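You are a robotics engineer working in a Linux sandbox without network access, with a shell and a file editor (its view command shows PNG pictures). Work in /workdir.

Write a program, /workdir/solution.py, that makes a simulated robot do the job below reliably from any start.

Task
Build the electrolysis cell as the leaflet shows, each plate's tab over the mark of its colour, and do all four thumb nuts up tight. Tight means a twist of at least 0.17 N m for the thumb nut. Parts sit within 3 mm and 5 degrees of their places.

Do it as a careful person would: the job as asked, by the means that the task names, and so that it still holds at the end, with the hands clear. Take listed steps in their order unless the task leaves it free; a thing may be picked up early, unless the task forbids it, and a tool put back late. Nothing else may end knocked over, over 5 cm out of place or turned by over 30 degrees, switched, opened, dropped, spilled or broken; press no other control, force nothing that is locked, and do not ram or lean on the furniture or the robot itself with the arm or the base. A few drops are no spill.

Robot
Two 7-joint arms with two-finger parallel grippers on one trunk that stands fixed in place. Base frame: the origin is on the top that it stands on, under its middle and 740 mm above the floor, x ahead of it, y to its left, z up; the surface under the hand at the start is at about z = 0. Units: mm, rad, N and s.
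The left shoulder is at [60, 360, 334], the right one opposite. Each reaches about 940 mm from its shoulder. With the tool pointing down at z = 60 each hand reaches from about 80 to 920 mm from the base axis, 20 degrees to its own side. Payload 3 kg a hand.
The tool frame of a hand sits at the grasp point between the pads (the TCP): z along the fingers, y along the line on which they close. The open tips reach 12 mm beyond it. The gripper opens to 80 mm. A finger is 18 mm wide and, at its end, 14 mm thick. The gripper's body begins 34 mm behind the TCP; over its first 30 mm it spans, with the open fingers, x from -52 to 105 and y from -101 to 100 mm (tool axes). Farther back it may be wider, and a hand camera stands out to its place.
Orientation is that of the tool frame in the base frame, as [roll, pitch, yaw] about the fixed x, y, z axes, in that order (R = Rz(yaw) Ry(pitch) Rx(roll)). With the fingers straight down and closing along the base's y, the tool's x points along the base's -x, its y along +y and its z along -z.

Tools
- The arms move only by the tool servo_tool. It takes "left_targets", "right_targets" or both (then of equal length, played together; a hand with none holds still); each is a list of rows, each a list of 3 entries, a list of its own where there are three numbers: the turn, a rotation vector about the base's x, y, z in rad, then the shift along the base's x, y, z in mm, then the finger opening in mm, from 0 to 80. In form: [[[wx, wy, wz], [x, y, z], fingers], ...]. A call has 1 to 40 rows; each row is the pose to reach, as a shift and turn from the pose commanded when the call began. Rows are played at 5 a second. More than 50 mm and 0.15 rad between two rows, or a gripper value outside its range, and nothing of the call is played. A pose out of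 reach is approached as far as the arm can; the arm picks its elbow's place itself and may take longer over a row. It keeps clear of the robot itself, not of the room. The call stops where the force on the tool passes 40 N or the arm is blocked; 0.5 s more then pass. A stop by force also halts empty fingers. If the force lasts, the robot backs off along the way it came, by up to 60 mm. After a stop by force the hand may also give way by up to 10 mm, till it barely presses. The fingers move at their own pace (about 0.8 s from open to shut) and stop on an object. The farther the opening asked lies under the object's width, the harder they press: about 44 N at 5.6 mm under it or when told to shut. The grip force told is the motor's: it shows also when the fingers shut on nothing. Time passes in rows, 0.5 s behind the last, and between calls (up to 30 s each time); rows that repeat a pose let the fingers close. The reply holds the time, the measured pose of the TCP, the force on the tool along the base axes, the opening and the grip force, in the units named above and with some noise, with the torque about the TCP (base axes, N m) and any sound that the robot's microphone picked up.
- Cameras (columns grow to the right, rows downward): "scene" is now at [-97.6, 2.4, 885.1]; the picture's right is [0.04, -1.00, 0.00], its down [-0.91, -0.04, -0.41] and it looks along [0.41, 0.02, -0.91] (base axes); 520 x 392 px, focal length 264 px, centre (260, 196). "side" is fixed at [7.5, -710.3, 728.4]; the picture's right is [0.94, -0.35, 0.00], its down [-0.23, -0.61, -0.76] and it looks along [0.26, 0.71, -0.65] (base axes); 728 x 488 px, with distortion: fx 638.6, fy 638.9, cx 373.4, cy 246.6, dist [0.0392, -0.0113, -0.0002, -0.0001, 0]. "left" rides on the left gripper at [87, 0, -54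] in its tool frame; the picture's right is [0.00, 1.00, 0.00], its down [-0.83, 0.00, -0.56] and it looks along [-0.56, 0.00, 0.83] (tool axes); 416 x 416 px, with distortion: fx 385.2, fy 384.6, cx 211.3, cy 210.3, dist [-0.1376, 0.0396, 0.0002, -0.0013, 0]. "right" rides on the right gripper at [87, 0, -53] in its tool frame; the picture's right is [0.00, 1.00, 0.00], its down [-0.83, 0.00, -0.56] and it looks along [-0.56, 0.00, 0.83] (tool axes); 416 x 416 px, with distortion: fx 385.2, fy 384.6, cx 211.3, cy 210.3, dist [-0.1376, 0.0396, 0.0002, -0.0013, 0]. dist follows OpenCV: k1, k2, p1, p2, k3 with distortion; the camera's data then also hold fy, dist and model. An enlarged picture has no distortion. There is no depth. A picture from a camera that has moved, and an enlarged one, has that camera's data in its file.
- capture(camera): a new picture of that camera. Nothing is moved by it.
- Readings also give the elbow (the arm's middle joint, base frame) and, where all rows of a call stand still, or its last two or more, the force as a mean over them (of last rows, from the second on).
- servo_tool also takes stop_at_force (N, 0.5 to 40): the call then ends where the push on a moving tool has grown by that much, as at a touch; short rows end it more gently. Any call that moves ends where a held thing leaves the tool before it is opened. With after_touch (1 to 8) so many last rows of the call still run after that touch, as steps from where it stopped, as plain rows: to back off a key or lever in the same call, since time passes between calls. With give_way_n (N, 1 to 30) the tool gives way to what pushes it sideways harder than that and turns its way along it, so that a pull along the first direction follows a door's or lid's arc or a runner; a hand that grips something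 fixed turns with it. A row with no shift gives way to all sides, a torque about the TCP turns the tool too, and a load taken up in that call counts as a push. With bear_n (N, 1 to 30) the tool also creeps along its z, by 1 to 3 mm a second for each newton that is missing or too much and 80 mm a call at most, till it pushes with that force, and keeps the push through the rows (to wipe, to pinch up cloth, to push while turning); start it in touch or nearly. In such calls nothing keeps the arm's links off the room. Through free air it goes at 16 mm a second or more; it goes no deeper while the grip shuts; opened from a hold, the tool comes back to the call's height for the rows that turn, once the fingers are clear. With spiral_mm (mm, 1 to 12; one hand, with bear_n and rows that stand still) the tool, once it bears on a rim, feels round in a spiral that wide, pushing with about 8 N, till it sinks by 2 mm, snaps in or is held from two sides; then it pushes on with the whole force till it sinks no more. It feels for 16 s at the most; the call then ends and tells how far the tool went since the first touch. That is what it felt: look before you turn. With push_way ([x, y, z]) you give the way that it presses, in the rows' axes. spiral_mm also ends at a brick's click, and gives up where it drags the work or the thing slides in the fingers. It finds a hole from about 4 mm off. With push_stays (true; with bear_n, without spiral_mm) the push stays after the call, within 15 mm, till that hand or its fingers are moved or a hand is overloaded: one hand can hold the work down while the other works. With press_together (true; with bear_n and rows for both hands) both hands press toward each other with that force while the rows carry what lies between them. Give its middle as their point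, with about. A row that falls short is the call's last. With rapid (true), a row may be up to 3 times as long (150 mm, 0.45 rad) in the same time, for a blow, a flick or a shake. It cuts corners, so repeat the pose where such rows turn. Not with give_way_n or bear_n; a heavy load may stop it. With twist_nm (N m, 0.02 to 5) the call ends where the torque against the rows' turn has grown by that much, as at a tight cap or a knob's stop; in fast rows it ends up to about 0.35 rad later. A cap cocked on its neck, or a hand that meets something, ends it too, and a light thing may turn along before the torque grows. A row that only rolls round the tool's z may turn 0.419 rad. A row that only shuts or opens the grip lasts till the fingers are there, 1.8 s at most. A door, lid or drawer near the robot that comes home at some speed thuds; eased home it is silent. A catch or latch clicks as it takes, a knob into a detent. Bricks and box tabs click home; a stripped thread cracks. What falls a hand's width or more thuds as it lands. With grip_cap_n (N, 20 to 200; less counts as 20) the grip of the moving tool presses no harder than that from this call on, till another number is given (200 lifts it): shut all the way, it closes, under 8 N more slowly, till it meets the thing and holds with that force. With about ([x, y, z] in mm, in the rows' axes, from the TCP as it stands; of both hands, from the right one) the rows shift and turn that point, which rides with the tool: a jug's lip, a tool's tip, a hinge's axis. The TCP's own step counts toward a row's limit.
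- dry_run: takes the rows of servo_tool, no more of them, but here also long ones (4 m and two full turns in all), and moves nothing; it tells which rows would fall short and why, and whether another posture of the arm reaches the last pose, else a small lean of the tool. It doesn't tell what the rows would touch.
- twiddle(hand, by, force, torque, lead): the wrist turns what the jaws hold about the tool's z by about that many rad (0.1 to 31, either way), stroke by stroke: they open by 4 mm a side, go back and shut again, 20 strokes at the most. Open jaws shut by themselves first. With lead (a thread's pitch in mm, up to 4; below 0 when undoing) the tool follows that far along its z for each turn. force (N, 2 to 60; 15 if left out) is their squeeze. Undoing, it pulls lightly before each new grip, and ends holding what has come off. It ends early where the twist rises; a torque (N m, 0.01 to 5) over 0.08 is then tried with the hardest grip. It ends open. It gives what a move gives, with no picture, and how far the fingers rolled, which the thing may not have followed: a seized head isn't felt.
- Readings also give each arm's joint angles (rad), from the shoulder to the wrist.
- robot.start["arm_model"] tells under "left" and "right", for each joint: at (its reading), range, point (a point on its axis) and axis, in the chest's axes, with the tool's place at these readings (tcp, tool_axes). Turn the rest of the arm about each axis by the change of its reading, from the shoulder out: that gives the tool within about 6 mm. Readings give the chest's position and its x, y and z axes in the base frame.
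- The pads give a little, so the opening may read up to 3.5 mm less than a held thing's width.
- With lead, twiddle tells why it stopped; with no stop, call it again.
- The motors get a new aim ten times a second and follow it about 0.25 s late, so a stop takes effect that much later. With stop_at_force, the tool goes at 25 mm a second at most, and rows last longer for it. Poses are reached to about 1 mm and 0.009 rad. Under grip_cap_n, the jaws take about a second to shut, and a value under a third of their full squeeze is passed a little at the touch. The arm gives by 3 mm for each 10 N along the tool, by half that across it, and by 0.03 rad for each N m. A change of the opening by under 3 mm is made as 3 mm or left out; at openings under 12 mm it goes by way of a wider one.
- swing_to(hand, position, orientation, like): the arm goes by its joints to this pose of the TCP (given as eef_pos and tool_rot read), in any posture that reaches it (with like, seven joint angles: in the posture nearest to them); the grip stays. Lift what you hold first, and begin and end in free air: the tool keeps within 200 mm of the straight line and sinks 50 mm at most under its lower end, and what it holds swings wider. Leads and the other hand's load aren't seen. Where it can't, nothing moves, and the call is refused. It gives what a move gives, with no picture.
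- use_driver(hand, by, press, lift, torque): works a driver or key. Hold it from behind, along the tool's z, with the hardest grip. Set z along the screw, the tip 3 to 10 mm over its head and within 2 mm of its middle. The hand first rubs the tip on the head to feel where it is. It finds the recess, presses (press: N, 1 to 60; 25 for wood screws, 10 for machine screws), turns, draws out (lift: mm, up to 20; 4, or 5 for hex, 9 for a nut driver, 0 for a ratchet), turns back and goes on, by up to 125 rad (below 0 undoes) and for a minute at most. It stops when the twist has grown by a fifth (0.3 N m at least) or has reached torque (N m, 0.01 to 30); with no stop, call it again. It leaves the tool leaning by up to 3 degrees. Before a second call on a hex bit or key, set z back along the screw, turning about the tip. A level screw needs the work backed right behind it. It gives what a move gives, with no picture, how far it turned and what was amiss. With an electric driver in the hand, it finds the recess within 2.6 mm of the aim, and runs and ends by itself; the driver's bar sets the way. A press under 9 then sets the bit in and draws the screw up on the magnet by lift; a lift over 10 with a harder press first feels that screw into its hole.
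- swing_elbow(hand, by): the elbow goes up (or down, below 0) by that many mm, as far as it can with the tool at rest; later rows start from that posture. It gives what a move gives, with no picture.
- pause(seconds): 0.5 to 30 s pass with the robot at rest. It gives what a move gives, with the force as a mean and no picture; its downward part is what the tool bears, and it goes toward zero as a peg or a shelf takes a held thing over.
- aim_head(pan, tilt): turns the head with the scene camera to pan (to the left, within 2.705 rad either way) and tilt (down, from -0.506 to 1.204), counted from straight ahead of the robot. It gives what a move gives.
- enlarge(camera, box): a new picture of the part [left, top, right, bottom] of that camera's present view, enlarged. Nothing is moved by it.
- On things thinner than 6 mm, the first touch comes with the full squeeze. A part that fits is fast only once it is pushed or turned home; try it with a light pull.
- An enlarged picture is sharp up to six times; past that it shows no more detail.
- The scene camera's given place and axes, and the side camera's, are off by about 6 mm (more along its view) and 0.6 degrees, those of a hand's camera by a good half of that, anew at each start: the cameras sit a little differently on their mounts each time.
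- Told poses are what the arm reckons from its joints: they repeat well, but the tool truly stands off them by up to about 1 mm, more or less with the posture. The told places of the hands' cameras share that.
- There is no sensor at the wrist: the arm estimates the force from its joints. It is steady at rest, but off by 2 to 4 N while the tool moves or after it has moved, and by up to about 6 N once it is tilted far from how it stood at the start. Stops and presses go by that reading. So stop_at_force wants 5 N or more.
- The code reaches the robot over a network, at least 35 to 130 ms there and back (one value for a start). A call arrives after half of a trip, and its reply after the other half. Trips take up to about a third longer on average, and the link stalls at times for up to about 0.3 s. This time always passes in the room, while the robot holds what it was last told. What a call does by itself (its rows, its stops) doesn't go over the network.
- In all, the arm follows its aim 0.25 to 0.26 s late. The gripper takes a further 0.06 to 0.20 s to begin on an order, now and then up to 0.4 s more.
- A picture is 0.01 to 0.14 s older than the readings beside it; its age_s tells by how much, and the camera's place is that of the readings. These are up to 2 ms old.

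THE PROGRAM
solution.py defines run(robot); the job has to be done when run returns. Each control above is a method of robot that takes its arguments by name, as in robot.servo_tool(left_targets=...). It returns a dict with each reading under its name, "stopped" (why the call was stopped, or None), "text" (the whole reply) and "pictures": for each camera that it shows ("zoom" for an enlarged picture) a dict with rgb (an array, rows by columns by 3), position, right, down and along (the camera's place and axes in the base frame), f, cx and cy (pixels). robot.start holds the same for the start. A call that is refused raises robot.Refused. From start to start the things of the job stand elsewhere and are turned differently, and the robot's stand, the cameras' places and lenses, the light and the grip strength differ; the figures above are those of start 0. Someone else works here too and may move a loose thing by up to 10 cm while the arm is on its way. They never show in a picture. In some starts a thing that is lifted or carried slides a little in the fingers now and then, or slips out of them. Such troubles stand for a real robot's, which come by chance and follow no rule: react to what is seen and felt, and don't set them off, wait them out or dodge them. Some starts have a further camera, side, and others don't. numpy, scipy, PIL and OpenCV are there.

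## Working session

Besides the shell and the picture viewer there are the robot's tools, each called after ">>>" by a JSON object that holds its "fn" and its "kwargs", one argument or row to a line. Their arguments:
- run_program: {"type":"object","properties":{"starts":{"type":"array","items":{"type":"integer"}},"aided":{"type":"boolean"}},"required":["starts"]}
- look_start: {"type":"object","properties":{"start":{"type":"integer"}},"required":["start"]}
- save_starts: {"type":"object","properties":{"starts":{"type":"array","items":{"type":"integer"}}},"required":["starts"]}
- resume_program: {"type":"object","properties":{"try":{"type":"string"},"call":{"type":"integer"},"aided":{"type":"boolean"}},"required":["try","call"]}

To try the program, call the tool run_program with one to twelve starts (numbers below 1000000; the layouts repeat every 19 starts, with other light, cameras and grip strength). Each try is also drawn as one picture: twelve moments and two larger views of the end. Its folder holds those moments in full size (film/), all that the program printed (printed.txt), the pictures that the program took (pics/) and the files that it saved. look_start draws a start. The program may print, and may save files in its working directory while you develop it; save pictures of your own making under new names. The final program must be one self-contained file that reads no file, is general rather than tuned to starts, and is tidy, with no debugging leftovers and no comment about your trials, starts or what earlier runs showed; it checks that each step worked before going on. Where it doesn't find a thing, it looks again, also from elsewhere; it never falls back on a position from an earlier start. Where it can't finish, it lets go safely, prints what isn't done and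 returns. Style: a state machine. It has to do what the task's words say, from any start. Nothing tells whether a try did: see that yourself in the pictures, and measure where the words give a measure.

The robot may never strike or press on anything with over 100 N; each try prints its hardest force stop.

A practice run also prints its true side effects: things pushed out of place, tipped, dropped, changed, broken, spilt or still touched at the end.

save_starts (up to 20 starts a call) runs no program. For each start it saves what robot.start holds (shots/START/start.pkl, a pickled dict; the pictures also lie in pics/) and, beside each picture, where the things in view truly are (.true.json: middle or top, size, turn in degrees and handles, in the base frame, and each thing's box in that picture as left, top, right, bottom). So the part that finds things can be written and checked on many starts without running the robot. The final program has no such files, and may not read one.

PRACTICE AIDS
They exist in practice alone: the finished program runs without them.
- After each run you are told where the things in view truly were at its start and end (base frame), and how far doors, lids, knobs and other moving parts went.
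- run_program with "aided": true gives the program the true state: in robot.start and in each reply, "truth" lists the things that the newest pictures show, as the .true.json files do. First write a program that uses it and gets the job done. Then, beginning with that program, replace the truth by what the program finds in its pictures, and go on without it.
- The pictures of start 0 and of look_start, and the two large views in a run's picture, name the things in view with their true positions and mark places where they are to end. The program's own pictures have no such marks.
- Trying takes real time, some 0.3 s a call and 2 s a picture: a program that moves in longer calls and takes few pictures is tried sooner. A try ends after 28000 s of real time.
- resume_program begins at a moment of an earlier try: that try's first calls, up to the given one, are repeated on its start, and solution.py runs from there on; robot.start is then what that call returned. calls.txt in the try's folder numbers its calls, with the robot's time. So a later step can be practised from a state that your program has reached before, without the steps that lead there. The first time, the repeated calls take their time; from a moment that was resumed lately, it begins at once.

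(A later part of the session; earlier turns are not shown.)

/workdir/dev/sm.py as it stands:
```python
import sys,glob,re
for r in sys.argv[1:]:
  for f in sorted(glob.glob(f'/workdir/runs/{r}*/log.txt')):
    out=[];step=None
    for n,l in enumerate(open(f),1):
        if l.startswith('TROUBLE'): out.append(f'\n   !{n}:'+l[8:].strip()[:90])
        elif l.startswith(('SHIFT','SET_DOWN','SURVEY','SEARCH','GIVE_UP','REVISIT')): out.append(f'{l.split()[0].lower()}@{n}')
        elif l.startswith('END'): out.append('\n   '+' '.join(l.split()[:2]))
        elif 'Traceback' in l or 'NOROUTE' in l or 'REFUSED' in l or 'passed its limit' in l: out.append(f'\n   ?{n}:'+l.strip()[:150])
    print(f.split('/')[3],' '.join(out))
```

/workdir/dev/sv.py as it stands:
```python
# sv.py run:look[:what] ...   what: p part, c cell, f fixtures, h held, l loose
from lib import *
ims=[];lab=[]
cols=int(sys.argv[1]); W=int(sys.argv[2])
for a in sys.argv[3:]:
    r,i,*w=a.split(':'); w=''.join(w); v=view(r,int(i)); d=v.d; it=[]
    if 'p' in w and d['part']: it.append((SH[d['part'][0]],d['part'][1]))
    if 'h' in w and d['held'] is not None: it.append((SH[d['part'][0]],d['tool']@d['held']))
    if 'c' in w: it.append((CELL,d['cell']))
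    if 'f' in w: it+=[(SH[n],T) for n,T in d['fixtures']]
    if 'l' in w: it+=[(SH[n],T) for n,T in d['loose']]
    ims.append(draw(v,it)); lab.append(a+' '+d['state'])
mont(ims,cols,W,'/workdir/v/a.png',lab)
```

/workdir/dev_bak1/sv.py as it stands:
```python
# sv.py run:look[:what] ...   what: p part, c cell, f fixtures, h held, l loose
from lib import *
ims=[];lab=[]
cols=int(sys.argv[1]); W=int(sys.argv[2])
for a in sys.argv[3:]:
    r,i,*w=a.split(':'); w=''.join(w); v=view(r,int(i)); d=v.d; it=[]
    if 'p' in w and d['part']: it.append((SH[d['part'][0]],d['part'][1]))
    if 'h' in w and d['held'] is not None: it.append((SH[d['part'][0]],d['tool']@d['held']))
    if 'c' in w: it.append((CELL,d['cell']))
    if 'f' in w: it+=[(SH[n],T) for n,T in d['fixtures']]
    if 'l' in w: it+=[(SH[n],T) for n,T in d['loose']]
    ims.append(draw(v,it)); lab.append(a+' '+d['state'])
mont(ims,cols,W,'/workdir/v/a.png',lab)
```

```bash
cd /workdir; python3 dev/sm.py 023; ls runs | tail -12; sed -n 1080,1135p runs/023_start4/log.txt | cut -c1-190
```

```text
023_start15 
   !343:grip the left hand did not get where it should: it fell short 
   !355:approach the left hand did not get where it should: it fell short 
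   !381:carry the top block is not to be made out in the fingers 
   !387:carry the top block is not to be made out in the fingers 
   !393:carry the top block is not to be made out in the fingers 
   !399:carry the top block is not to be made out in the fingers 
   !405:carry the top block is not to be made out in the fingers 
   !411:carry the top block is not to be made out in the fingers 
   !417:carry the top block is not to be made out in the fingers 
   !423:carry the top block is not to be made out in the fingers 
   !429:carry the top block is not to be made out in the fingers 
   !435:carry the top block is not to be made out in the fingers 
   !441:carry the top block is not to be made out in the fingers 
   !447:carry the top block is not to be made out in the fingers give_up@448 
   END 339.3
023_start3 
   !94:grip the fingers met something on their way to the gasket shift@401 
   END 2280.2
023_start4 shift@249 shift@282 shift@308 shift@334 shift@360 shift@386 
   ?393:#256 357.3 servo r {'stop_at_force': 5.0} [327.5 296.9  16.5] y172 t0 w 0.0 F [-1.5, -0.1, 0.0] Mz 0.12 stopped in row 9 (right hand): the force on th shift@416 shift@442 shift@467 shift@493 shift@519 shift@549 shift@579 
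   !665:grip the gasket is stuck 
   !1089:approach the thumb nut is not where it was survey@1192 search@1199 search@1216 search@1233 search@1250 search@1258 search@1266 search@1275 
   !1282:choose there is no way to take the thumb nut as it seems to lie search@1285 search@1295 
   !1303:choose there is no way to take the thumb nut as it seems to lie search@1306 search@1308 search@1318 search@1326 search@1334 search@1343 search@1345 search@1353 set_down@1383 
   !1469:check the thumb nut is not on the cell search@1473 
   !1504:grip the thumb nut is stuck 
   !1525:grip the thumb nut is stuck shift@1539 
   ?1543:#977 1734.2 servo l {'bear_n': 5.0} [292.   68.9 101.4] y-30 t0 w 0.0 F [-1.7, 0.2, -0.9] Mz -0.03 stopped in row 3 (left hand): the force on the tool 
   !1576:grip the thumb nut is stuck 
   !1601:grip the thumb nut is stuck shift@1615 
   !1624:shift the thumb nut is not where it was search@1628 
   !1663:grip the thumb nut is stuck give_up@1664 
   END 2752.3
023_start6 
   !303:grip the part slipped out of the fingers search@310 
   !671:thread the thumb nut does not go on to its rod 
   !674:recover the part slipped out of the fingers revisit@677 
   !1007:tighten the cell is not where it was 
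   END 2076.8
020_start14
020_start16
020_start4
020_start6
020_start9
021_start4
022_start4
023_start15
023_start3
023_start4
023_start6
024_start6
APPROACH thumb nut 10
  #718 1173.3 swing r  [124.6 -69.4 125.1] y-36 t0 w 33.0 F [-0.3, -0.5, 1.9] Mz 0.09  
  look 122 r
    locate thumb nut (122.0 -71.4 6.7 y-65 t1) 0.77  err[-0.  -0.4 -1.3] tt0
  #721 1176.0 servo r  [124.6 -69.4 125. ] y-36 t0 w 33.0 F [-0.1, -0.3, 1.9] Mz 0.07  
  #722 1179.3 servo r {'stop_at_force': 12.0} [122.  -71.1  58.4] y-30 t0 w 33.0 F [0.5, -1.4, -1.1] Mz 0.08  
  look 123 r
    locate thumb nut (131.7 -72.7 14.5 y-78 t15) 0.04  err[ 89.7 -10.7   6.5] tt0
    locate thumb nut (44.6 -61.9 13.8 y23 t176) 0.36  err[2.6 0.1 5.8] tt0
TROUBLE approach the thumb nut is not where it was
RECOVER thumb nut 10
  #725 1182.3 servo r  [121.9 -71.3  93.1] y-30 t0 w 33.0 F [0.0, 1.2, 0.4] Mz -0.03  
  #726 1183.5 servo r  [122.1 -71.5 129.7] y-30 t0 w 33.0 F [0.1, -2.2, -0.8] Mz 0.01  
CHOOSE thumb nut 10
   plan left (183.2 -222.1 14.9 y55 t176) c1.9 w24.0 o34   part (183.0 -221.7 7.9 y115 t4) held None cpu1
APPROACH thumb nut 10
  #727 1186.7 swing r  [473.  -78.6 347.8] y-100 t1 w 33.0 F [-0.3, -0.1, -0.8] Mz -0.09  
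  #728 1189.5 swing r  [ 432.4 -244.9  822.1] y-112 t34 w 33.0 F [-0.8, 0.0, -1.4] Mz 0.08  
  #729 1192.1 swing l  [ 169.8 -154.6  254.3] y55 t4 w 63.6 F [0.0, 1.0, 0.0] Mz 0.07  
  #730 1193.6 swing l  [ 185.4 -223.1  124.8] y55 t4 w 63.6 F [-1.3, 1.6, -1.1] Mz 0.16  
  look 124 l
    locate thumb nut (181.8 -226.2 7.6 y126 t1) 0.77  err[-0.2 -0.2 -0.4] tt0
  #733 1196.3 servo l  [ 185.3 -222.7  124.5] y55 t4 w 33.7 F [-1.6, 1.5, -1.3] Mz 0.18  
  #734 1199.5 servo l {'stop_at_force': 12.0} [ 181.  -226.    59.5] y56 t0 w 33.7 F [-1.4, 0.0, 0.6] Mz 0.18  
  look 125 l
    locate thumb nut (181.4 -226.5 7.5 y-39 t1) 0.75  err[-0.6 -0.5 -0.5] tt0
   plan left (181.4 -226.6 14.5 y53 t180) c-0.2 w24.0 o34   part (181.4 -226.6 7.5 y68 t0) held None cpu1
GRIP thumb nut 10
  #737 1202.0 servo l  [ 181.3 -226.3   49.8] y53 t0 w 33.7 F [-1.8, 1.2, -1.0] Mz 0.1  
  #738 1203.5 servo l {'stop_at_force': 8.0} [ 181.  -226.7   28.8] y53 t0 w 33.7 F [-2.3, 0.5, -0.2] Mz 0.08  
  #739 1204.9 servo l {'stop_at_force': 5.0} [ 181.1 -226.6   14.2] y53 t0 w 33.7 F [-1.5, -0.1, -0.1] Mz 0.12  
  #740 1206.3 servo l {'grip_cap_n': 30} [ 180.9 -226.6   15.1] y53 t0 w 22.4 F [-1.9, 0.6, 0.3] Mz 0.1  
  #741 1207.6 servo l {'stop_at_force': 12.0} [ 181.4 -225.7   29.9] y53 t0 w 22.4 F [-1.6, -0.1, -1.2] Mz -0.07  
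  #742 1208.8 servo l  [ 181.1 -226.8   59.1] y53 t0 w 22.4 F [-1.0, 0.4, -1.1] Mz 0.0  
  #743 1210.0 servo l  [ 181.4 -225.7  124.2] y53 t0 w 22.4 F [-1.3, 0.6, -1.4] Mz 0.06  
CARRY thumb nut 10
  look 126 l
    best_fit thumb nut (182.3 -224.9 117.4 y68 t1) 0.60  err[0.3 1.1 0.4] tt0
  #746 1214.1 swing l  [309.3 168.5 175.5] y167 t0 w 22.4 F [-0.8, 0.3, 0.1] Mz -0.1  
   plan left (309.5 168.2 86.3 y167 t180) c1.1 w24.0 o0   part (181.4 -226.6 7.5 y68 t0) held (1.3 -0.0 6.8 y-15 t179) cpu0
ALIGN thumb nut 10
  look 127 l
    best_fit thumb nut (307.9 168.4 168.8 y-177 t1) 0.56  err[-1.1  0.4  0.8] tt0
    best_fit cell base (300.2 120.7 -0.0 y137 t0) 0.71  err[-0.8 -0.3 -0. ] tt0
    fit cell base (300.1 120.8 0.0 y137 t0) 0.77  err[-0.9 -0.2  0. ] tt0
  #749 1217.3 servo l  [309.2 167.6 126.8] y167 t0 w 22.4 F [-0.4, -0.2, -1.2] Mz 0.12  
  #750 1218.9 servo l {'stop_at_force': 8.0} [309.1 167.4 101.8] y167 t0 w 22.4 F [-0.5, 0.4, -0.9] Mz 0.09  
  look 128 l
    best_fit thumb nut (307.5 167.8 95.3 y-178 t1) 0.58  err[-1.5 -0.2  1.3] tt0
    best_fit cell base (300.1 120.6 0.1 y137 t0) 0.53  err[-0.9 -0.4  0.1] tt0
    fit cell base (300.1 121.2 0.1 y137 t0) 0.68  err[-0.9  0.2  0.1] tt0
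   plan left (309.7 167.9 86.1 y167 t180) c-0.9 w24.0 o0   part (181.4 -226.6 7.5 y68 t0) held (1.6 -0.0 6.6 y-15 t179) cpu2
THREAD thumb nut 10
  #753 1221.8 servo l  [310.1 167.6  96.8] y167 t0 w 22.4 F [-0.6, 0.3, -0.4] Mz 0.04  
  #754 1222.7 servo l  [310.  167.6  96.9] y167 t0 w 22.4 F [-0.6, 0.6, -0.4] Mz 0.04  
  #755 1223.5 servo l  [309.5 167.6  96.1] y167 t0 w 22.4 F [-0.5, 0.6, -0.9] Mz 0.06  
```

```bash
cd /workdir; sed -n '1192,1215p;1275,1305p;1353,1470p' runs/023_start4/log.txt | cut -c1-170 | grep -v '^  #.* swing' 
```

```text
SURVEY thumb nut 11
    search thumb nut (354.9 136.0 61.7 y-0 t3) 0.78  err[  7.9   3.  -18.3] tt0
    search thumb nut (319.8 172.6 55.6 y-1 t4) 0.77  err[ 11.8   4.6 -24.4] tt0
    search thumb nut (261.4 112.4 64.8 y-42 t4) 0.74  err[  7.4   3.4 -15.2] tt0
CHOOSE thumb nut 11
   plan left (308.4 168.8 86.5 y167 t180) c-0.2 w0.0 o0   part None held None cpu0
SEARCH thumb nut 11
  look 134 l
    search thumb nut (351.2 124.8 59.3 y-48 t55) 0.24  err[  4.2  -8.2 -20.7] tt0
    search thumb nut (279.6 155.1 9.5 y-39 t54) 0.15  err[-28.4 -12.9 -70.5] tt0
    search thumb nut (300.5 93.0 11.9 y-111 t35) 0.10  err[ 46.5 -16.  -68.1] tt0
    search thumb nut (351.0 123.0 57.5 y-49 t55) 0.24  err[  4.  -10.  -22.5] tt0
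    search thumb nut (302.6 122.5 45.6 y0 t7) 0.12  err[-44.4 -10.5 -34.4] tt0
    search thumb nut (288.5 158.9 31.6 y55 t22) 0.11  err[-19.5  -9.1 -48.4] tt0
    search thumb nut (282.4 168.1 100.5 y49 t84) 0.14  err[-25.6   0.1  20.5] tt0
    search thumb nut (303.2 117.1 38.7 y84 t12) 0.10  err[-43.8 -15.9 -41.3] tt0
    search thumb nut (282.3 106.3 62.2 y-4 t7) 0.06  err[ 28.3  -2.7 -17.8] tt0
    search thumb nut (308.2 146.0 66.6 y84 t35) 0.13  err[  0.2 -22.  -13.4] tt0
    search thumb nut (365.0 174.4 88.6 y-1 t31) 0.08  err[18.  41.4  8.6] tt0
    search thumb nut (260.9 147.2 78.5 y106 t19) 0.07  err[ 6.9 38.2 -1.5] tt0
CHOOSE thumb nut 11
   plan left (370.0 191.0 170.3 y90 t180) c0.5 w0.0 o0   part None held None cpu0
SEARCH thumb nut 11
  look 140 r
    search thumb nut (678.9 245.3 -3.0 y-15 t22) 0.62  err[331.9 112.3 -83. ] tt0
    search thumb nut (605.0 104.5 6.9 y16 t16) 0.22  err[258.  -28.5 -73.1] tt0
    search thumb nut (615.7 268.5 5.4 y6 t14) 0.19  err[268.7 135.5 -74.6] tt0
CHOOSE thumb nut 11
TROUBLE choose there is no way to take the thumb nut as it seems to lie
RECOVER thumb nut 11
CHOOSE thumb nut 11
SEARCH thumb nut 11
  look 141 l
    search thumb nut (736.4 104.4 -11.0 y112 t75) 0.14  err[389.4 -28.6 -91. ] tt0
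    search thumb nut (597.6 175.2 7.5 y-4 t41) 0.12  err[250.6  42.2 -72.5] tt0
    search thumb nut (707.7 188.3 6.3 y-1 t3) 0.06  err[360.7  55.3 -73.7] tt0
CHOOSE thumb nut 11
   plan left (630.0 289.1 157.0 y120 t163) c3.1 w0.0 o0   part None held None cpu0
SEARCH thumb nut 11
  look 142 l
    search thumb nut (721.0 -31.7 -57.7 y15 t19) 0.63  err[ 374.  -164.7 -137.7] tt0
    search thumb nut (718.1 -86.3 -74.1 y130 t20) 0.60  err[ 371.1 -219.3 -154.1] tt0
    search thumb nut (630.4 1.9 -38.7 y154 t45) 0.30  err[ 283.4 -131.1 -118.7] tt0
CHOOSE thumb nut 11
TROUBLE choose there is no way to take the thumb nut as it seems to lie
RECOVER thumb nut 11
CHOOSE thumb nut 11
SEARCH thumb nut 11
  look 148 l
    search thumb nut (43.6 -61.7 8.7 y50 t2) 0.77  err[1.6 0.3 0.7] tt0
    search thumb nut (-109.0 -150.9 -6.0 y-90 t34) 0.16  err[-151.   -88.9  -14. ] tt0
    search thumb nut (-52.0 -291.7 18.5 y-4 t29) 0.11  err[ -94.  -229.7   10.5] tt0
CHOOSE thumb nut 11
   plan left (44.5 -63.7 16.1 y-49 t153) c13.3 w24.0 o34   part (42.7 -61.5 7.5 y-19 t0) held None cpu1
APPROACH thumb nut 11
  look 149 l
    locate thumb nut (42.1 -61.4 7.7 y-46 t0) 0.69  err[ 0.1  0.6 -0.3] tt0
  #863 1487.1 servo l  [ 44.2 -63.5 126.2] y-49 t27 w 34.7 F [-0.5, 1.2, -1.2] Mz 0.09  
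  #864 1490.3 servo l {'stop_at_force': 12.0} [ 44.8 -63.8  61.1] y-43 t27 w 34.7 F [0.6, -0.4, -1.9] Mz 0.02  
  look 150 l
    locate thumb nut (42.7 -61.9 8.4 y-30 t1) 0.54  err[0.7 0.1 0.4] tt0
   plan left (43.5 -62.9 16.1 y-47 t153) c11.8 w24.0 o34   part (41.6 -60.9 7.5 y-62 t0) held None cpu3
GRIP thumb nut 11
  #867 1493.9 servo l  [ 43.3 -63.3  50.9] y-47 t27 w 34.7 F [0.8, 0.2, -1.4] Mz -0.01  
  #868 1495.4 servo l {'stop_at_force': 8.0} [ 43.7 -63.5  30.1] y-47 t27 w 34.7 F [-0.8, 0.1, -0.5] Mz -0.05  
  #869 1496.8 servo l {'stop_at_force': 5.0} [ 43.5 -63.2  16.2] y-47 t27 w 34.7 F [-0.6, 0.9, -0.6] Mz 0.01  
  #870 1498.1 servo l {'grip_cap_n': 30} [ 43.5 -63.2  16.2] y-47 t27 w 21.8 F [-0.8, 1.1, -0.6] Mz 0.01  
  #871 1499.3 servo l {'stop_at_force': 12.0} [ 43.3 -63.3  31.3] y-47 t27 w 21.4 F [-0.2, 1.5, -0.9] Mz 0.08  
  #872 1500.5 servo l  [ 43.4 -62.4  61.3] y-47 t27 w 21.4 F [0.0, 0.2, -1.2] Mz 0.04  
  #873 1501.7 servo l  [ 43.4 -62.7 126.5] y-47 t27 w 21.4 F [-0.5, 0.6, -1.6] Mz -0.05  
CARRY thumb nut 11
  look 151 l
    best_fit thumb nut (42.6 -61.6 118.1 y-62 t0) 0.42  err[ 0.6 -0.6  0.1] tt0
   plan left (43.5 -62.9 16.1 y-47 t153) c11.8 w24.0 o34   part (41.6 -60.9 7.5 y-62 t0) held (2.4 -0.1 7.9 y17 t153) cpu0
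SET_DOWN thumb nut 11
  #877 1509.5 servo l  [294.3  -1.9  60.7] y-90 t27 w 21.4 F [-0.9, 1.5, -1.0] Mz 0.03  
  #878 1511.5 servo l {'stop_at_force': 8.0} [294.9  -1.6  27.8] y-90 t27 w 21.4 F [-0.8, 1.3, -1.2] Mz 0.02  
  #879 1513.3 servo l {'stop_at_force': 5.0} [294.4  -1.7  16.1] y-90 t27 w 21.4 F [-0.9, 1.7, 0.5] Mz -0.02 stopped in row 5 (left hand): the force on the tool changed b
  #880 1514.3 servo l  [294.4  -1.6  16. ] y-90 t27 w 32.3 F [-0.8, 1.7, -0.2] Mz -0.03  
  #881 1515.8 servo l  [293.7  -1.2  60.9] y-90 t27 w 32.3 F [-0.5, 1.5, -1.6] Mz -0.01  
  #882 1517.0 servo l  [295.   -1.5 125.9] y-90 t27 w 32.3 F [-0.4, 1.2, -1.2] Mz -0.08  
  look 152 l
    locate thumb nut (294.3 1.0 8.0 y-14 t1) 0.72  err[-0.7  0.   0. ] tt0
    best_fit bar tray (419.2 -150.6 -0.3 y-0 t0) 0.00 
CHOOSE thumb nut 11
   plan left (294.3 1.5 14.5 y-84 t180) c1.3 w24.0 o34   part (294.3 1.5 7.5 y-84 t0) held None cpu3
APPROACH thumb nut 11
  #885 1522.8 servo l  [294.8   1.1 124.7] y-84 t0 w 32.3 F [-2.0, -0.4, -0.3] Mz -0.04  
  look 153 l
    locate thumb nut (294.4 0.9 8.4 y-40 t1) 0.69  err[-0.6 -0.1  0.4] tt0
    best_fit bar tray (420.3 -150.6 -0.3 y-0 t0) 0.44 
  #888 1527.7 servo l  [294.5   1.1 124.5] y-84 t0 w 32.3 F [-1.6, -0.2, -0.3] Mz -0.04  
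  #889 1530.9 servo l {'stop_at_force': 12.0} [294.3   2.1  59.1] y-76 t0 w 32.3 F [-0.4, 0.0, -0.2] Mz 0.08  
  look 154 l
    locate thumb nut (294.3 1.7 7.4 y50 t0) 0.77  err[-0.7  0.7 -0.6] tt0
    best_fit bar tray (420.2 -150.6 -0.3 y-0 t0) 0.31 
   plan left (294.3 1.7 14.5 y-75 t180) c-0.6 w24.0 o34   part (294.3 1.7 7.5 y-165 t0) held None cpu6
GRIP thumb nut 11
  #892 1536.0 servo l  [293.6   1.5  49.7] y-75 t0 w 32.3 F [0.1, 0.7, -0.7] Mz 0.12  
  #893 1537.5 servo l {'stop_at_force': 8.0} [294.7   1.2  28.3] y-75 t0 w 32.3 F [-2.1, 0.6, -0.8] Mz 0.01  
  #894 1538.3 servo l  [294.7   1.3  28.5] y-75 t0 w 32.3 F [-2.0, 0.5, -0.7] Mz 0.02  
  #895 1539.7 servo l {'stop_at_force': 5.0} [294.7   1.8  14.9] y-75 t0 w 32.3 F [-2.1, 0.8, -1.1] Mz 0.08  
  #896 1540.7 servo l {'grip_cap_n': 30} [294.6   1.8  14.8] y-75 t0 w 22.8 F [-2.1, 1.1, -1.1] Mz 0.09  
  #897 1542.0 servo l {'stop_at_force': 12.0} [294.6   2.   29.9] y-75 t0 w 22.8 F [-0.8, 2.0, -1.9] Mz 0.06  
  #898 1543.2 servo l  [294.4   2.1  59.9] y-75 t0 w 22.8 F [-0.7, 1.5, -2.2] Mz 0.03  
  #899 1544.5 servo l  [294.2   1.4 124.7] y-75 t0 w 22.8 F [-0.6, -0.3, -1.6] Mz 0.08  
CARRY thumb nut 11
  look 155 l
    best_fit thumb nut (294.4 0.5 117.8 y-165 t1) 0.68  err[ 0.4 -0.5  0.8] tt0
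   plan left (292.7 73.4 86.2 y137 t180) c0.7 w24.0 o0   part (294.3 1.7 7.5 y-165 t0) held (0.9 -0.0 6.7 y90 t179) cpu0
ALIGN thumb nut 11
  look 156 l
    best_fit thumb nut (291.8 74.3 169.6 y47 t1) 0.66  err[-0.2  0.3  0.6] tt0
    best_fit cell base (301.2 121.1 0.0 y137 t0) 0.66  err[0.2 0.1 0. ] tt0
    fit cell base (301.1 121.1 0.1 y137 t0) 0.73  err[0.1 0.1 0.1] tt0
  #905 1555.0 servo l  [293.2  73.3 125.7] y137 t0 w 22.8 F [-1.2, -0.2, -1.0] Mz 0.03  
  #906 1556.6 servo l {'stop_at_force': 8.0} [293.9  73.1 101. ] y137 t0 w 22.8 F [-1.0, 0.7, -1.0] Mz 0.12  
  look 157 l
    best_fit thumb nut (293.3 73.6 94.2 y47 t1) 0.70  err[ 0.3 -0.4  0.2] tt0
    best_fit cell base (301.1 120.9 0.0 y137 t0) 0.54  err[ 0.1 -0.1  0. ] tt0
    fit cell base (301.0 121.0 0.1 y137 t0) 0.59  err[0.  0.  0.1] tt0
   plan left (293.4 73.6 86.4 y137 t180) c-1.3 w24.0 o0   part (294.3 1.7 7.5 y-165 t0) held (0.6 -0.1 6.9 y90 t179) cpu2
THREAD thumb nut 11
  #909 1559.6 servo l  [293.5  73.5  96.3] y137 t0 w 22.8 F [-0.1, 0.0, -1.5] Mz 0.11  
  #910 1560.4 servo l  [293.3  73.5  96.3] y137 t0 w 22.8 F [-0.3, 0.2, -1.9] Mz 0.13  
  #911 1562.0 servo l {'stop_at_force': 5.0} [293.1  73.8  92.4] y137 t0 w 22.8 F [-1.0, 0.5, -1.0] Mz 0.14 stopped in row 5 (left hand): the force on the tool changed by
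  #912 1567.7 servo l {'bear_n': 5.0, 'about': [-0.47766346191701814, 0.36898139784817374, -6.852580222098368]} [292.2  75.   91.9] y-58 t0 w 22.8 F [-1.8, 3.9, 1.9] Mz 0
  #913 1569.2 servo l  [292.2  75.   91.8] y-58 t0 w 32.0 F [-0.5, -0.2, -0.3] Mz 0.15  
  #914 1570.4 servo l  [292.5  74.8 116.1] y-58 t0 w 32.0 F [-0.7, 0.2, -0.5] Mz -0.01  
  #915 1571.6 servo l  [292.5  74.1 150.7] y-58 t0 w 32.0 F [-1.8, -0.6, -0.2] Mz -0.02  
  #916 1572.5 servo l  [292.6  73.9 175.6] y-58 t0 w 32.0 F [-0.4, -0.5, -1.1] Mz 0.1  
CHECK thumb nut 11
  look 158 l
    best_fit cell base (300.7 121.4 0.1 y137 t0) 0.74  err[-0.3  0.4  0.1] tt0
    fit cell base (300.7 121.4 0.2 y137 t0) 0.79  err[-0.3  0.4  0.2] tt0
    best_fit thumb nut (292.5 74.3 84.9 y-133 t0) 0.60  err[-0.5  0.3 -0.1] tt0
RUN_DOWN thumb nut 11
  #920 1580.9 servo l  [292.9  74.  176.6] y137 t0 w 35.0 F [-0.2, -0.6, -0.4] Mz 0.05  
  #921 1582.2 servo l  [292.6  74.5 120.8] y137 t0 w 35.0 F [0.0, -0.5, -0.6] Mz 0.03  
  look 159 l
    best_fit cell base (301.2 121.0 -0.0 y137 t0) 0.53  err[ 0.2  0.  -0. ] tt0
    fit cell base (301.1 121.1 0.0 y137 t0) 0.59  err[0.1 0.1 0. ] tt0
  #924 1584.8 servo l  [292.7  74.3 112. ] y137 t0 w 35.0 F [-0.3, -0.8, -1.1] Mz 0.09  
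  #925 1586.4 servo l {'stop_at_force': 8.0} [292.7  74.1  92. ] y137 t0 w 35.0 F [0.2, -0.4, -0.6] Mz 0.09  
  #926 1587.2 servo l  [292.6  74.2  92.1] y137 t0 w 35.0 F [0.1, -0.4, -0.4] Mz 0.09  
  #927 1588.1 servo l  [293.2  74.4  92.1] y137 t0 w 35.0 F [0.0, 0.2, -0.7] Mz 0.06  
  #928 1588.9 servo l  [293.2  74.5  92. ] y137 t0 w 35.0 F [0.1, 0.2, -0.6] Mz 0.06  
  #929 1589.7 servo l  [293.2  74.4  92. ] y137 t0 w 35.0 F [0.1, -0.1, -0.5] Mz 0.06  
  #930 1650.8 twidd l {'by': 31, 'lead': 1, 'force': 15, 'torque': 0.15} [292.1  74.1  89.5] y-63 t0 w 36.0 F [-0.9, 0.6, -1.5] Mz 0.05  ['fingers rolled: 19.199', 'strok
  #931 1652.0 servo l  [291.8  74.1 114.1] y-63 t0 w 33.0 F [-1.2, 0.4, -3.2] Mz -0.02  
  #932 1653.2 servo l  [291.2  74.4 148.8] y-63 t0 w 33.0 F [0.5, -0.8, -1.5] Mz -0.03  
  #933 1654.0 servo l  [291.8  74.6 176.7] y-63 t0 w 33.0 F [-0.6, 0.4, -2.0] Mz -0.02  
CHECK thumb nut 11
  look 160 l
    best_fit cell base (300.6 121.2 0.2 y137 t0) 0.73  err[-0.4  0.2  0.2] tt0
    fit cell base (300.6 121.2 0.3 y137 t0) 0.79  err[-0.4  0.2  0.3] tt0
    best_fit thumb nut (292.3 74.2 81.8 y-133 t0) 0.42  err[-0.7  0.2 -0.2] tt0
TROUBLE check the thumb nut is not on the cell
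RECOVER thumb nut 11
```

```bash
cd /workdir/dev; python3 sv.py 3 520 023_start4:123 023_start4:140 023_start4:142 023_start4:158:c 023_start4:160:p 023_start4:151:h
```

```text
(no output)
```

View /workdir/v/a.png

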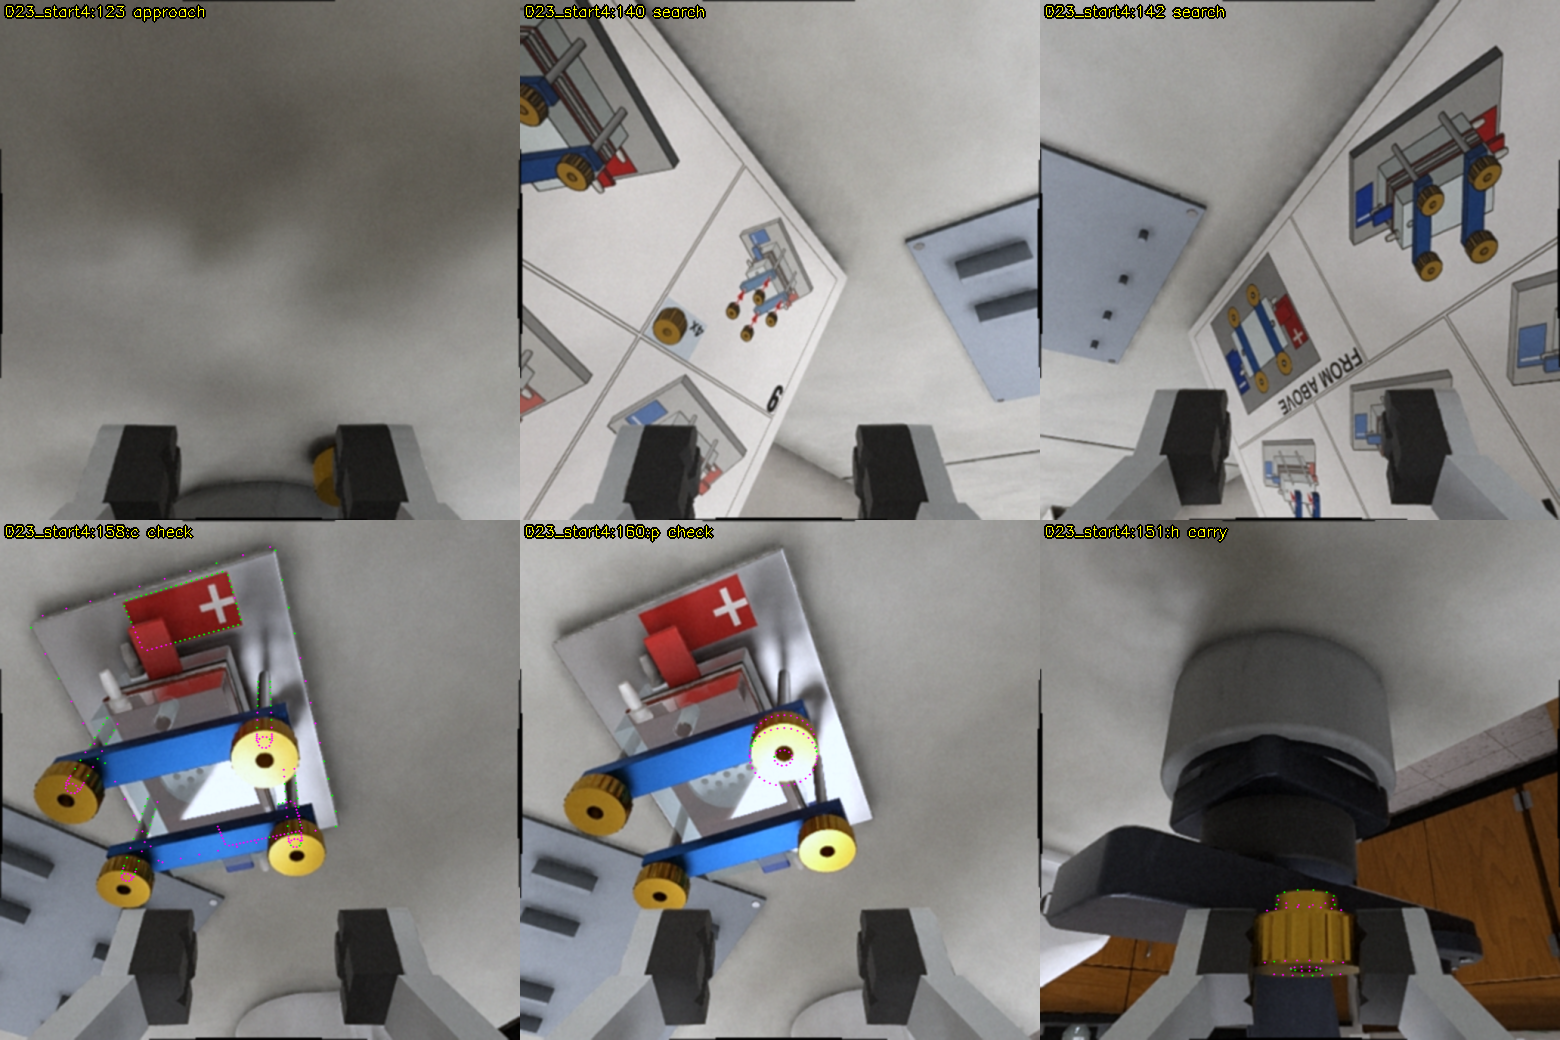

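```bash
cd /workdir; grep -v '^  #' runs/024_start6/log.txt | cut -c1-200; grep -h 'gripper_force' -r runs/02*/calls.txt 2>/dev/null | head -3; ls runs/024_start6; sed -n '325,381p' runs/023_start15/log.txt | cut -c1-200
```

```text
T ([331.0, 23.0, 85.0], -138.0, [77.0, 92.0], ([362.0, -12.0], 9.0))
  shut (-0.01, [-0.2, 0.6, 1.0])
  turned (-0.08, [-0.4, -0.6, -0.3]) ([331.0, 23.0, 84.0], 39.0, [77.0, 92.0], ([362.0, -12.0], 9.0))
  open (-0.06, [-0.6, -0.4, -0.6])
  shut (-0.1, [2.5, 0.5, 0.3])
  turned (-0.09, [-3.5, 4.1, 2.7]) ([331.0, 23.0, 84.0], -144.0, [76.0, 91.0], ([362.0, -12.0], 9.0))
  open (-0.09, [-0.2, 0.9, 0.7])
  shut (0.06, [-0.4, 4.6, 1.7])
  turned (-0.07, [0.4, 3.5, 2.1]) ([331.0, 23.0, 83.0], 31.0, [75.0, 91.0], ([362.0, -12.0], 9.0))
  open (-0.11, [-0.5, -0.9, 0.9])
  shut (0.04, [2.5, 3.2, 0.5])
  turned (0.05, [-0.2, 4.3, 0.9]) ([331.0, 23.0, 82.0], -159.0, [75.0, 90.0], ([362.0, -12.0], 9.0))
  open (-0.02, [-0.7, 1.5, 0.5])
  shut (-0.14, [2.1, 3.7, 0.9])
  turned (0.0, [-0.9, -0.4, 0.1]) ([331.0, 23.0, 82.0], 106.0, [75.0, 90.0], ([362.0, -12.0], 9.0))
  open (0.0, [-0.9, -0.4, 0.1])
  shut -0.04 (-0.07, [-1.3, 2.0, 1.3]) 39.3
   S (-0.03, [0.1, 0.2, 1.0]) ([331.0, 23.0, 82.0], 91.0, [75.0, 90.0], ([362.0, -12.0], 9.0))
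   S (0.04, [-0.4, -0.3, 0.2]) ([331.0, 23.0, 82.0], 68.0, [75.0, 90.0], ([362.0, -12.0], 9.0))
   S (-0.02, [-1.1, 0.4, 3.7]) ([331.0, 23.0, 82.0], 45.0, [75.0, 90.0], ([362.0, -12.0], 9.0))
   S (0.06, [-2.0, 1.5, 3.2]) ([331.0, 23.0, 82.0], 22.0, [74.0, 89.0], ([362.0, -12.0], 9.0))
   S (0.11, [-0.7, 1.9, 3.7]) ([331.0, 23.0, 82.0], -1.0, [74.0, 89.0], ([362.0, -12.0], 9.0))
   S (0.18, [-1.5, 0.5, 4.3]) ([331.0, 23.0, 82.0], -23.0, [74.0, 89.0], ([362.0, -12.0], 9.0))
   S (0.16, [-0.1, 1.6, 3.5]) ([331.0, 23.0, 82.0], -46.0, [74.0, 89.0], ([362.0, -12.0], 9.0))
   S (-0.06, [-1.2, 1.4, 4.8]) ([331.0, 23.0, 82.0], -69.0, [74.0, 89.0], ([362.0, -12.0], 9.0))
  open (-0.04, [-1.1, 0.2, 1.6])
  shut -0.02 (-0.1, [-0.2, 1.9, 0.8]) 39.1
   S (0.09, [-0.8, 0.3, 0.5]) ([331.0, 23.0, 82.0], -89.0, [74.0, 89.0], ([362.0, -12.0], 9.0))
   S (0.1, [0.1, -0.9, 1.0]) ([330.0, 23.0, 82.0], -112.0, [74.0, 89.0], ([362.0, -12.0], 9.0))
   S (0.16, [0.0, 0.3, 0.0]) ([331.0, 23.0, 82.0], -134.0, [74.0, 89.0], ([362.0, -12.0], 9.0))
   S (0.11, [-0.3, -0.4, 1.2]) ([330.0, 23.0, 82.0], -157.0, [74.0, 89.0], ([362.0, -12.0], 9.0))
   S (0.04, [0.0, 0.8, 1.1]) ([331.0, 23.0, 81.0], 180.0, [74.0, 89.0], ([362.0, -12.0], 9.0))
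   S (0.01, [-1.1, -0.2, 0.3]) ([330.0, 23.0, 81.0], 157.0, [74.0, 89.0], ([362.0, -12.0], 9.0))
   S (0.13, [0.6, -0.3, 0.7]) ([331.0, 23.0, 81.0], 134.0, [74.0, 89.0], ([362.0, -12.0], 9.0))
   S (0.11, [-0.5, -0.3, 0.0]) ([330.0, 23.0, 81.0], 111.0, [74.0, 89.0], ([362.0, -12.0], 9.0))
  open (0.04, [-0.4, -0.4, 0.0])
  shut -0.05 (-0.03, [0.5, 2.9, 0.2]) 39.1
   S (0.09, [-0.7, 3.7, 1.4]) ([330.0, 23.0, 81.0], 92.0, [74.0, 89.0], ([362.0, -12.0], 9.0))
   S (-0.01, [0.4, 0.4, 0.1]) ([330.0, 23.0, 81.0], 69.0, [74.0, 89.0], ([362.0, -12.0], 9.0))
   S (0.02, [0.5, 1.0, 1.4]) ([330.0, 23.0, 81.0], 46.0, [74.0, 89.0], ([362.0, -12.0], 9.0))
   S (0.11, [-0.1, -0.1, 1.4]) ([330.0, 23.0, 81.0], 23.0, [73.0, 89.0], ([362.0, -12.0], 9.0))
   S (0.1, [0.2, 1.4, -0.2]) ([330.0, 23.0, 81.0], 0.0, [73.0, 88.0], ([362.0, -12.0], 9.0))
   S (0.05, [-1.1, 3.7, 1.7]) ([330.0, 23.0, 81.0], -22.0, [73.0, 88.0], ([362.0, -12.0], 9.0))
   S (0.16, [-0.5, 3.6, 1.9]) ([330.0, 23.0, 81.0], -45.0, [73.0, 88.0], ([362.0, -12.0], 9.0))
   S (0.26, [-0.6, 4.2, 2.3]) ([330.0, 23.0, 81.0], -68.0, [73.0, 88.0], ([362.0, -12.0], 9.0))
  open (0.13, [-0.2, 0.1, 1.6])
  shut 0.04 (0.06, [1.1, 2.4, 1.2]) 39.0
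   S (0.14, [0.3, 0.7, 1.0]) ([330.0, 23.0, 81.0], -88.0, [73.0, 88.0], ([362.0, -12.0], 9.0))
   S (0.15, [-0.5, 0.5, 1.1]) ([330.0, 23.0, 81.0], -110.0, [73.0, 88.0], ([362.0, -12.0], 9.0))
   S (0.19, [-1.1, -0.4, 0.3]) ([330.0, 23.0, 81.0], -133.0, [73.0, 88.0], ([362.0, -12.0], 9.0))
   S (0.12, [-3.7, -0.6, 1.2]) ([330.0, 23.0, 81.0], -156.0, [73.0, 88.0], ([362.0, -12.0], 9.0))
   S (0.26, [-2.2, -0.9, 0.5]) ([330.0, 23.0, 80.0], -179.0, [73.0, 88.0], ([362.0, -12.0], 9.0))
   S (0.25, [-4.2, -2.0, 0.9]) ([330.0, 23.0, 80.0], 159.0, [73.0, 88.0], ([362.0, -12.0], 9.0))
   S (0.29, [-3.0, 0.0, 1.9]) ([330.0, 23.0, 80.0], 136.0, [73.0, 88.0], ([362.0, -12.0], 9.0))
   S (0.17, [-3.7, -1.1, 1.4]) ([330.0, 23.0, 80.0], 116.0, [73.0, 88.0], ([362.0, -12.0], 9.0))
  open (-0.09, [-0.8, -0.2, 0.8])
  shut -0.05 (0.1, [-0.8, 1.5, 0.3]) 39.0
   S (0.19, [-1.0, 0.6, 0.9]) ([330.0, 23.0, 80.0], 94.0, [73.0, 88.0], ([362.0, -12.0], 9.0))
   S (0.16, [-0.8, -0.4, 1.1]) ([330.0, 23.0, 80.0], 73.0, [73.0, 88.0], ([362.0, -12.0], 9.0))
   S (0.04, [-0.9, -0.3, 1.0]) ([330.0, 23.0, 80.0], 72.0, [73.0, 88.0], ([362.0, -12.0], 9.0))
   S (0.29, [0.5, 1.6, 1.1]) ([330.0, 23.0, 80.0], 71.0, [73.0, 88.0], ([362.0, -12.0], 9.0))
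  open (-0.01, [-0.2, 0.7, 1.1])
calls.txt
film
film.png
log.txt
pics
printed.txt
solution.py
    best_fit gasket (316.9 -36.5 44.0 y9 t0) 0.78  err[-0.1  0.5 -1. ] tt0
CHOOSE top block 5
   plan left (129.0 -178.0 15.2 y140 t169) c4.7 w56.0 o66   part (130.0 -178.8 9.0 y-40 t0) held None cpu1
APPROACH top block 5
  #202 253.2 swing r  [335.8  28.7 216.2] y-80 t1 w 37.5 F [-0.6, -1.2, 0.2] Mz -0.08  
  #203 255.6 swing r  [ 431.4 -245.1  822.4] y-111 t34 w 37.5 F [-0.2, -1.2, 0.9] Mz -0.07  
  #204 259.6 swing l  [330.4 -60.2 346.6] y179 t0 w 80.1 F [-0.6, -0.3, 1.1] Mz 0.01  
  #205 261.4 swing l  [ 129.1 -177.8  125.2] y140 t11 w 80.1 F [-0.2, 0.4, -0.2] Mz 0.12  
  look 38 l
    locate top block (130.6 -178.7 7.4 y-40 t1) 0.63  err[ 0.6 -0.7 -1.6] tt0
    locate thumb nut (225.0 -174.2 8.0 y-180 t1) 0.80  err[-1.   0.8 -0. ] tt0
  #208 263.9 servo l  [ 129.3 -177.9  125.4] y140 t11 w 66.0 F [0.0, 0.2, -0.1] Mz 0.13  
  #209 267.1 servo l {'stop_at_force': 12.0} [ 129.  -177.1   60.3] y140 t12 w 66.0 F [-0.6, -0.5, 0.9] Mz -0.08  
  look 39 l
    locate top block (130.5 -178.0 8.3 y-40 t0) 0.60  err[ 0.5 -0.  -0.7] tt0
   plan left (123.7 -172.4 14.0 y140 t180) c1.7 w56.0 o66   part (129.9 -177.5 9.0 y-40 t0) held None cpu1
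GRIP top block 5
  #212 269.4 servo l  [ 127.4 -176.2   57.5] y140 t10 w 66.0 F [0.2, 0.3, 0.6] Mz -0.08  
TROUBLE grip the left hand did not get where it should: it fell short
RECOVER top block 5
  #213 270.6 servo l  [ 127.9 -176.4   93.4] y140 t10 w 66.0 F [-0.8, 1.2, -1.0] Mz 0.01  
  #214 271.6 servo l  [ 128.4 -175.9  130.8] y140 t10 w 66.0 F [0.5, -1.1, -0.1] Mz 0.02  
CHOOSE top block 5
   plan left (123.7 -172.4 14.0 y-40 t180) c3.5 w56.0 o66   part (129.9 -177.5 9.0 y-40 t0) held None cpu1
APPROACH top block 5
  #215 277.3 swing l  [ 124.  -172.1  124.1] y-40 t0 w 66.0 F [0.8, -0.2, 0.8] Mz 0.0  
  look 40 l
    locate top block (130.3 -177.7 7.7 y-40 t1) 0.68  err[ 0.3  0.3 -1.3] tt0
  #218 279.7 servo l  [ 123.9 -172.1  124. ] y-40 t0 w 66.0 F [0.8, -0.3, 0.9] Mz -0.02  
  #219 281.2 servo l {'stop_at_force': 12.0} [ 125.1 -173.9  105.6] y-40 t3 w 66.0 F [-0.7, 0.3, 0.5] Mz -0.06  
TROUBLE approach the left hand did not get where it should: it fell short
RECOVER top block 5
  #220 281.9 servo l  [ 125.  -173.7  129.3] y-40 t3 w 66.0 F [0.0, 1.1, -0.2] Mz -0.11  
CHOOSE top block 5
   plan left (128.7 -176.4 16.5 y140 t160) c4.3 w56.0 o66   part (130.8 -178.1 9.0 y-40 t0) held None cpu1
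APPROACH top block 5
  #221 288.2 swing l  [ 128.1 -176.1  126.3] y141 t20 w 66.0 F [-1.3, -0.1, -1.2] Mz 0.08  
  look 41 l
    locate top block (130.5 -178.6 7.2 y-40 t1) 0.56  err[ 0.5 -0.6 -1.8] tt0
  #224 290.5 servo l  [ 128.1 -176.1  126.3] y140 t20 w 66.0 F [-1.3, -0.2, -1.1] Mz 0.06  
  #225 293.6 servo l {'stop_at_force': 12.0} [ 127.6 -175.8   61.4] y140 t20 w 66.0 F [-0.7, 0.2, 0.8] Mz 0.16  
  look 42 l
    locate top block (130.2 -177.9 8.2 y-40 t0) 0.59  err[ 0.2  0.1 -0.8] tt0
   plan left (127.3 -175.4 16.5 y140 t160) c2.1 w56.0 o66   part (129.4 -177.2 9.0 y-40 t0) held None cpu1
GRIP top block 5
  #228 295.9 servo l  [ 128.  -175.3   51.6] y140 t20 w 66.0 F [0.1, 0.8, 1.2] Mz 0.13  
  #229 297.3 servo l {'stop_at_force': 8.0} [ 127.7 -175.6   30.6] y140 t20 w 66.0 F [-0.6, 1.2, 0.9] Mz 0.02  
  #230 298.7 servo l {'stop_at_force': 5.0} [ 127.2 -176.1   16.5] y140 t20 w 66.0 F [-0.7, 0.7, 1.1] Mz 0.09  
  #231 300.5 servo l {'grip_cap_n': 30} [ 127.3 -175.7   16.9] y140 t20 w 55.8 F [-1.0, 0.4, 0.3] Mz 0.1  
  #232 301.8 servo l {'stop_at_force': 12.0} [ 127.5 -175.5   31.9] y140 t20 w 55.8 F [0.1, -0.3, -1.6] Mz 0.02  
  #233 303.0 servo l  [ 126.9 -175.4   61.4] y140 t20 w 55.8 F [0.2, -0.7, -1.5] Mz -0.01  
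  #234 304.2 servo l  [ 128.1 -175.   126. ] y140 t20 w 55.8 F [-0.5, -0.4, -0.8] Mz 0.16  
CARRY top block 5
  look 43 l
    best_fit top block (131.5 -178.3 118.4 y-40 t0) 0.20  err[ 0.5 -0.3 -0.6] tt0
    locate top block (130.5 -196.5 117.5 y-47 t18) 0.15  err[ -0.5 -18.5  -1.5] tt0
TROUBLE carry the top block is not to be made out in the fingers
```

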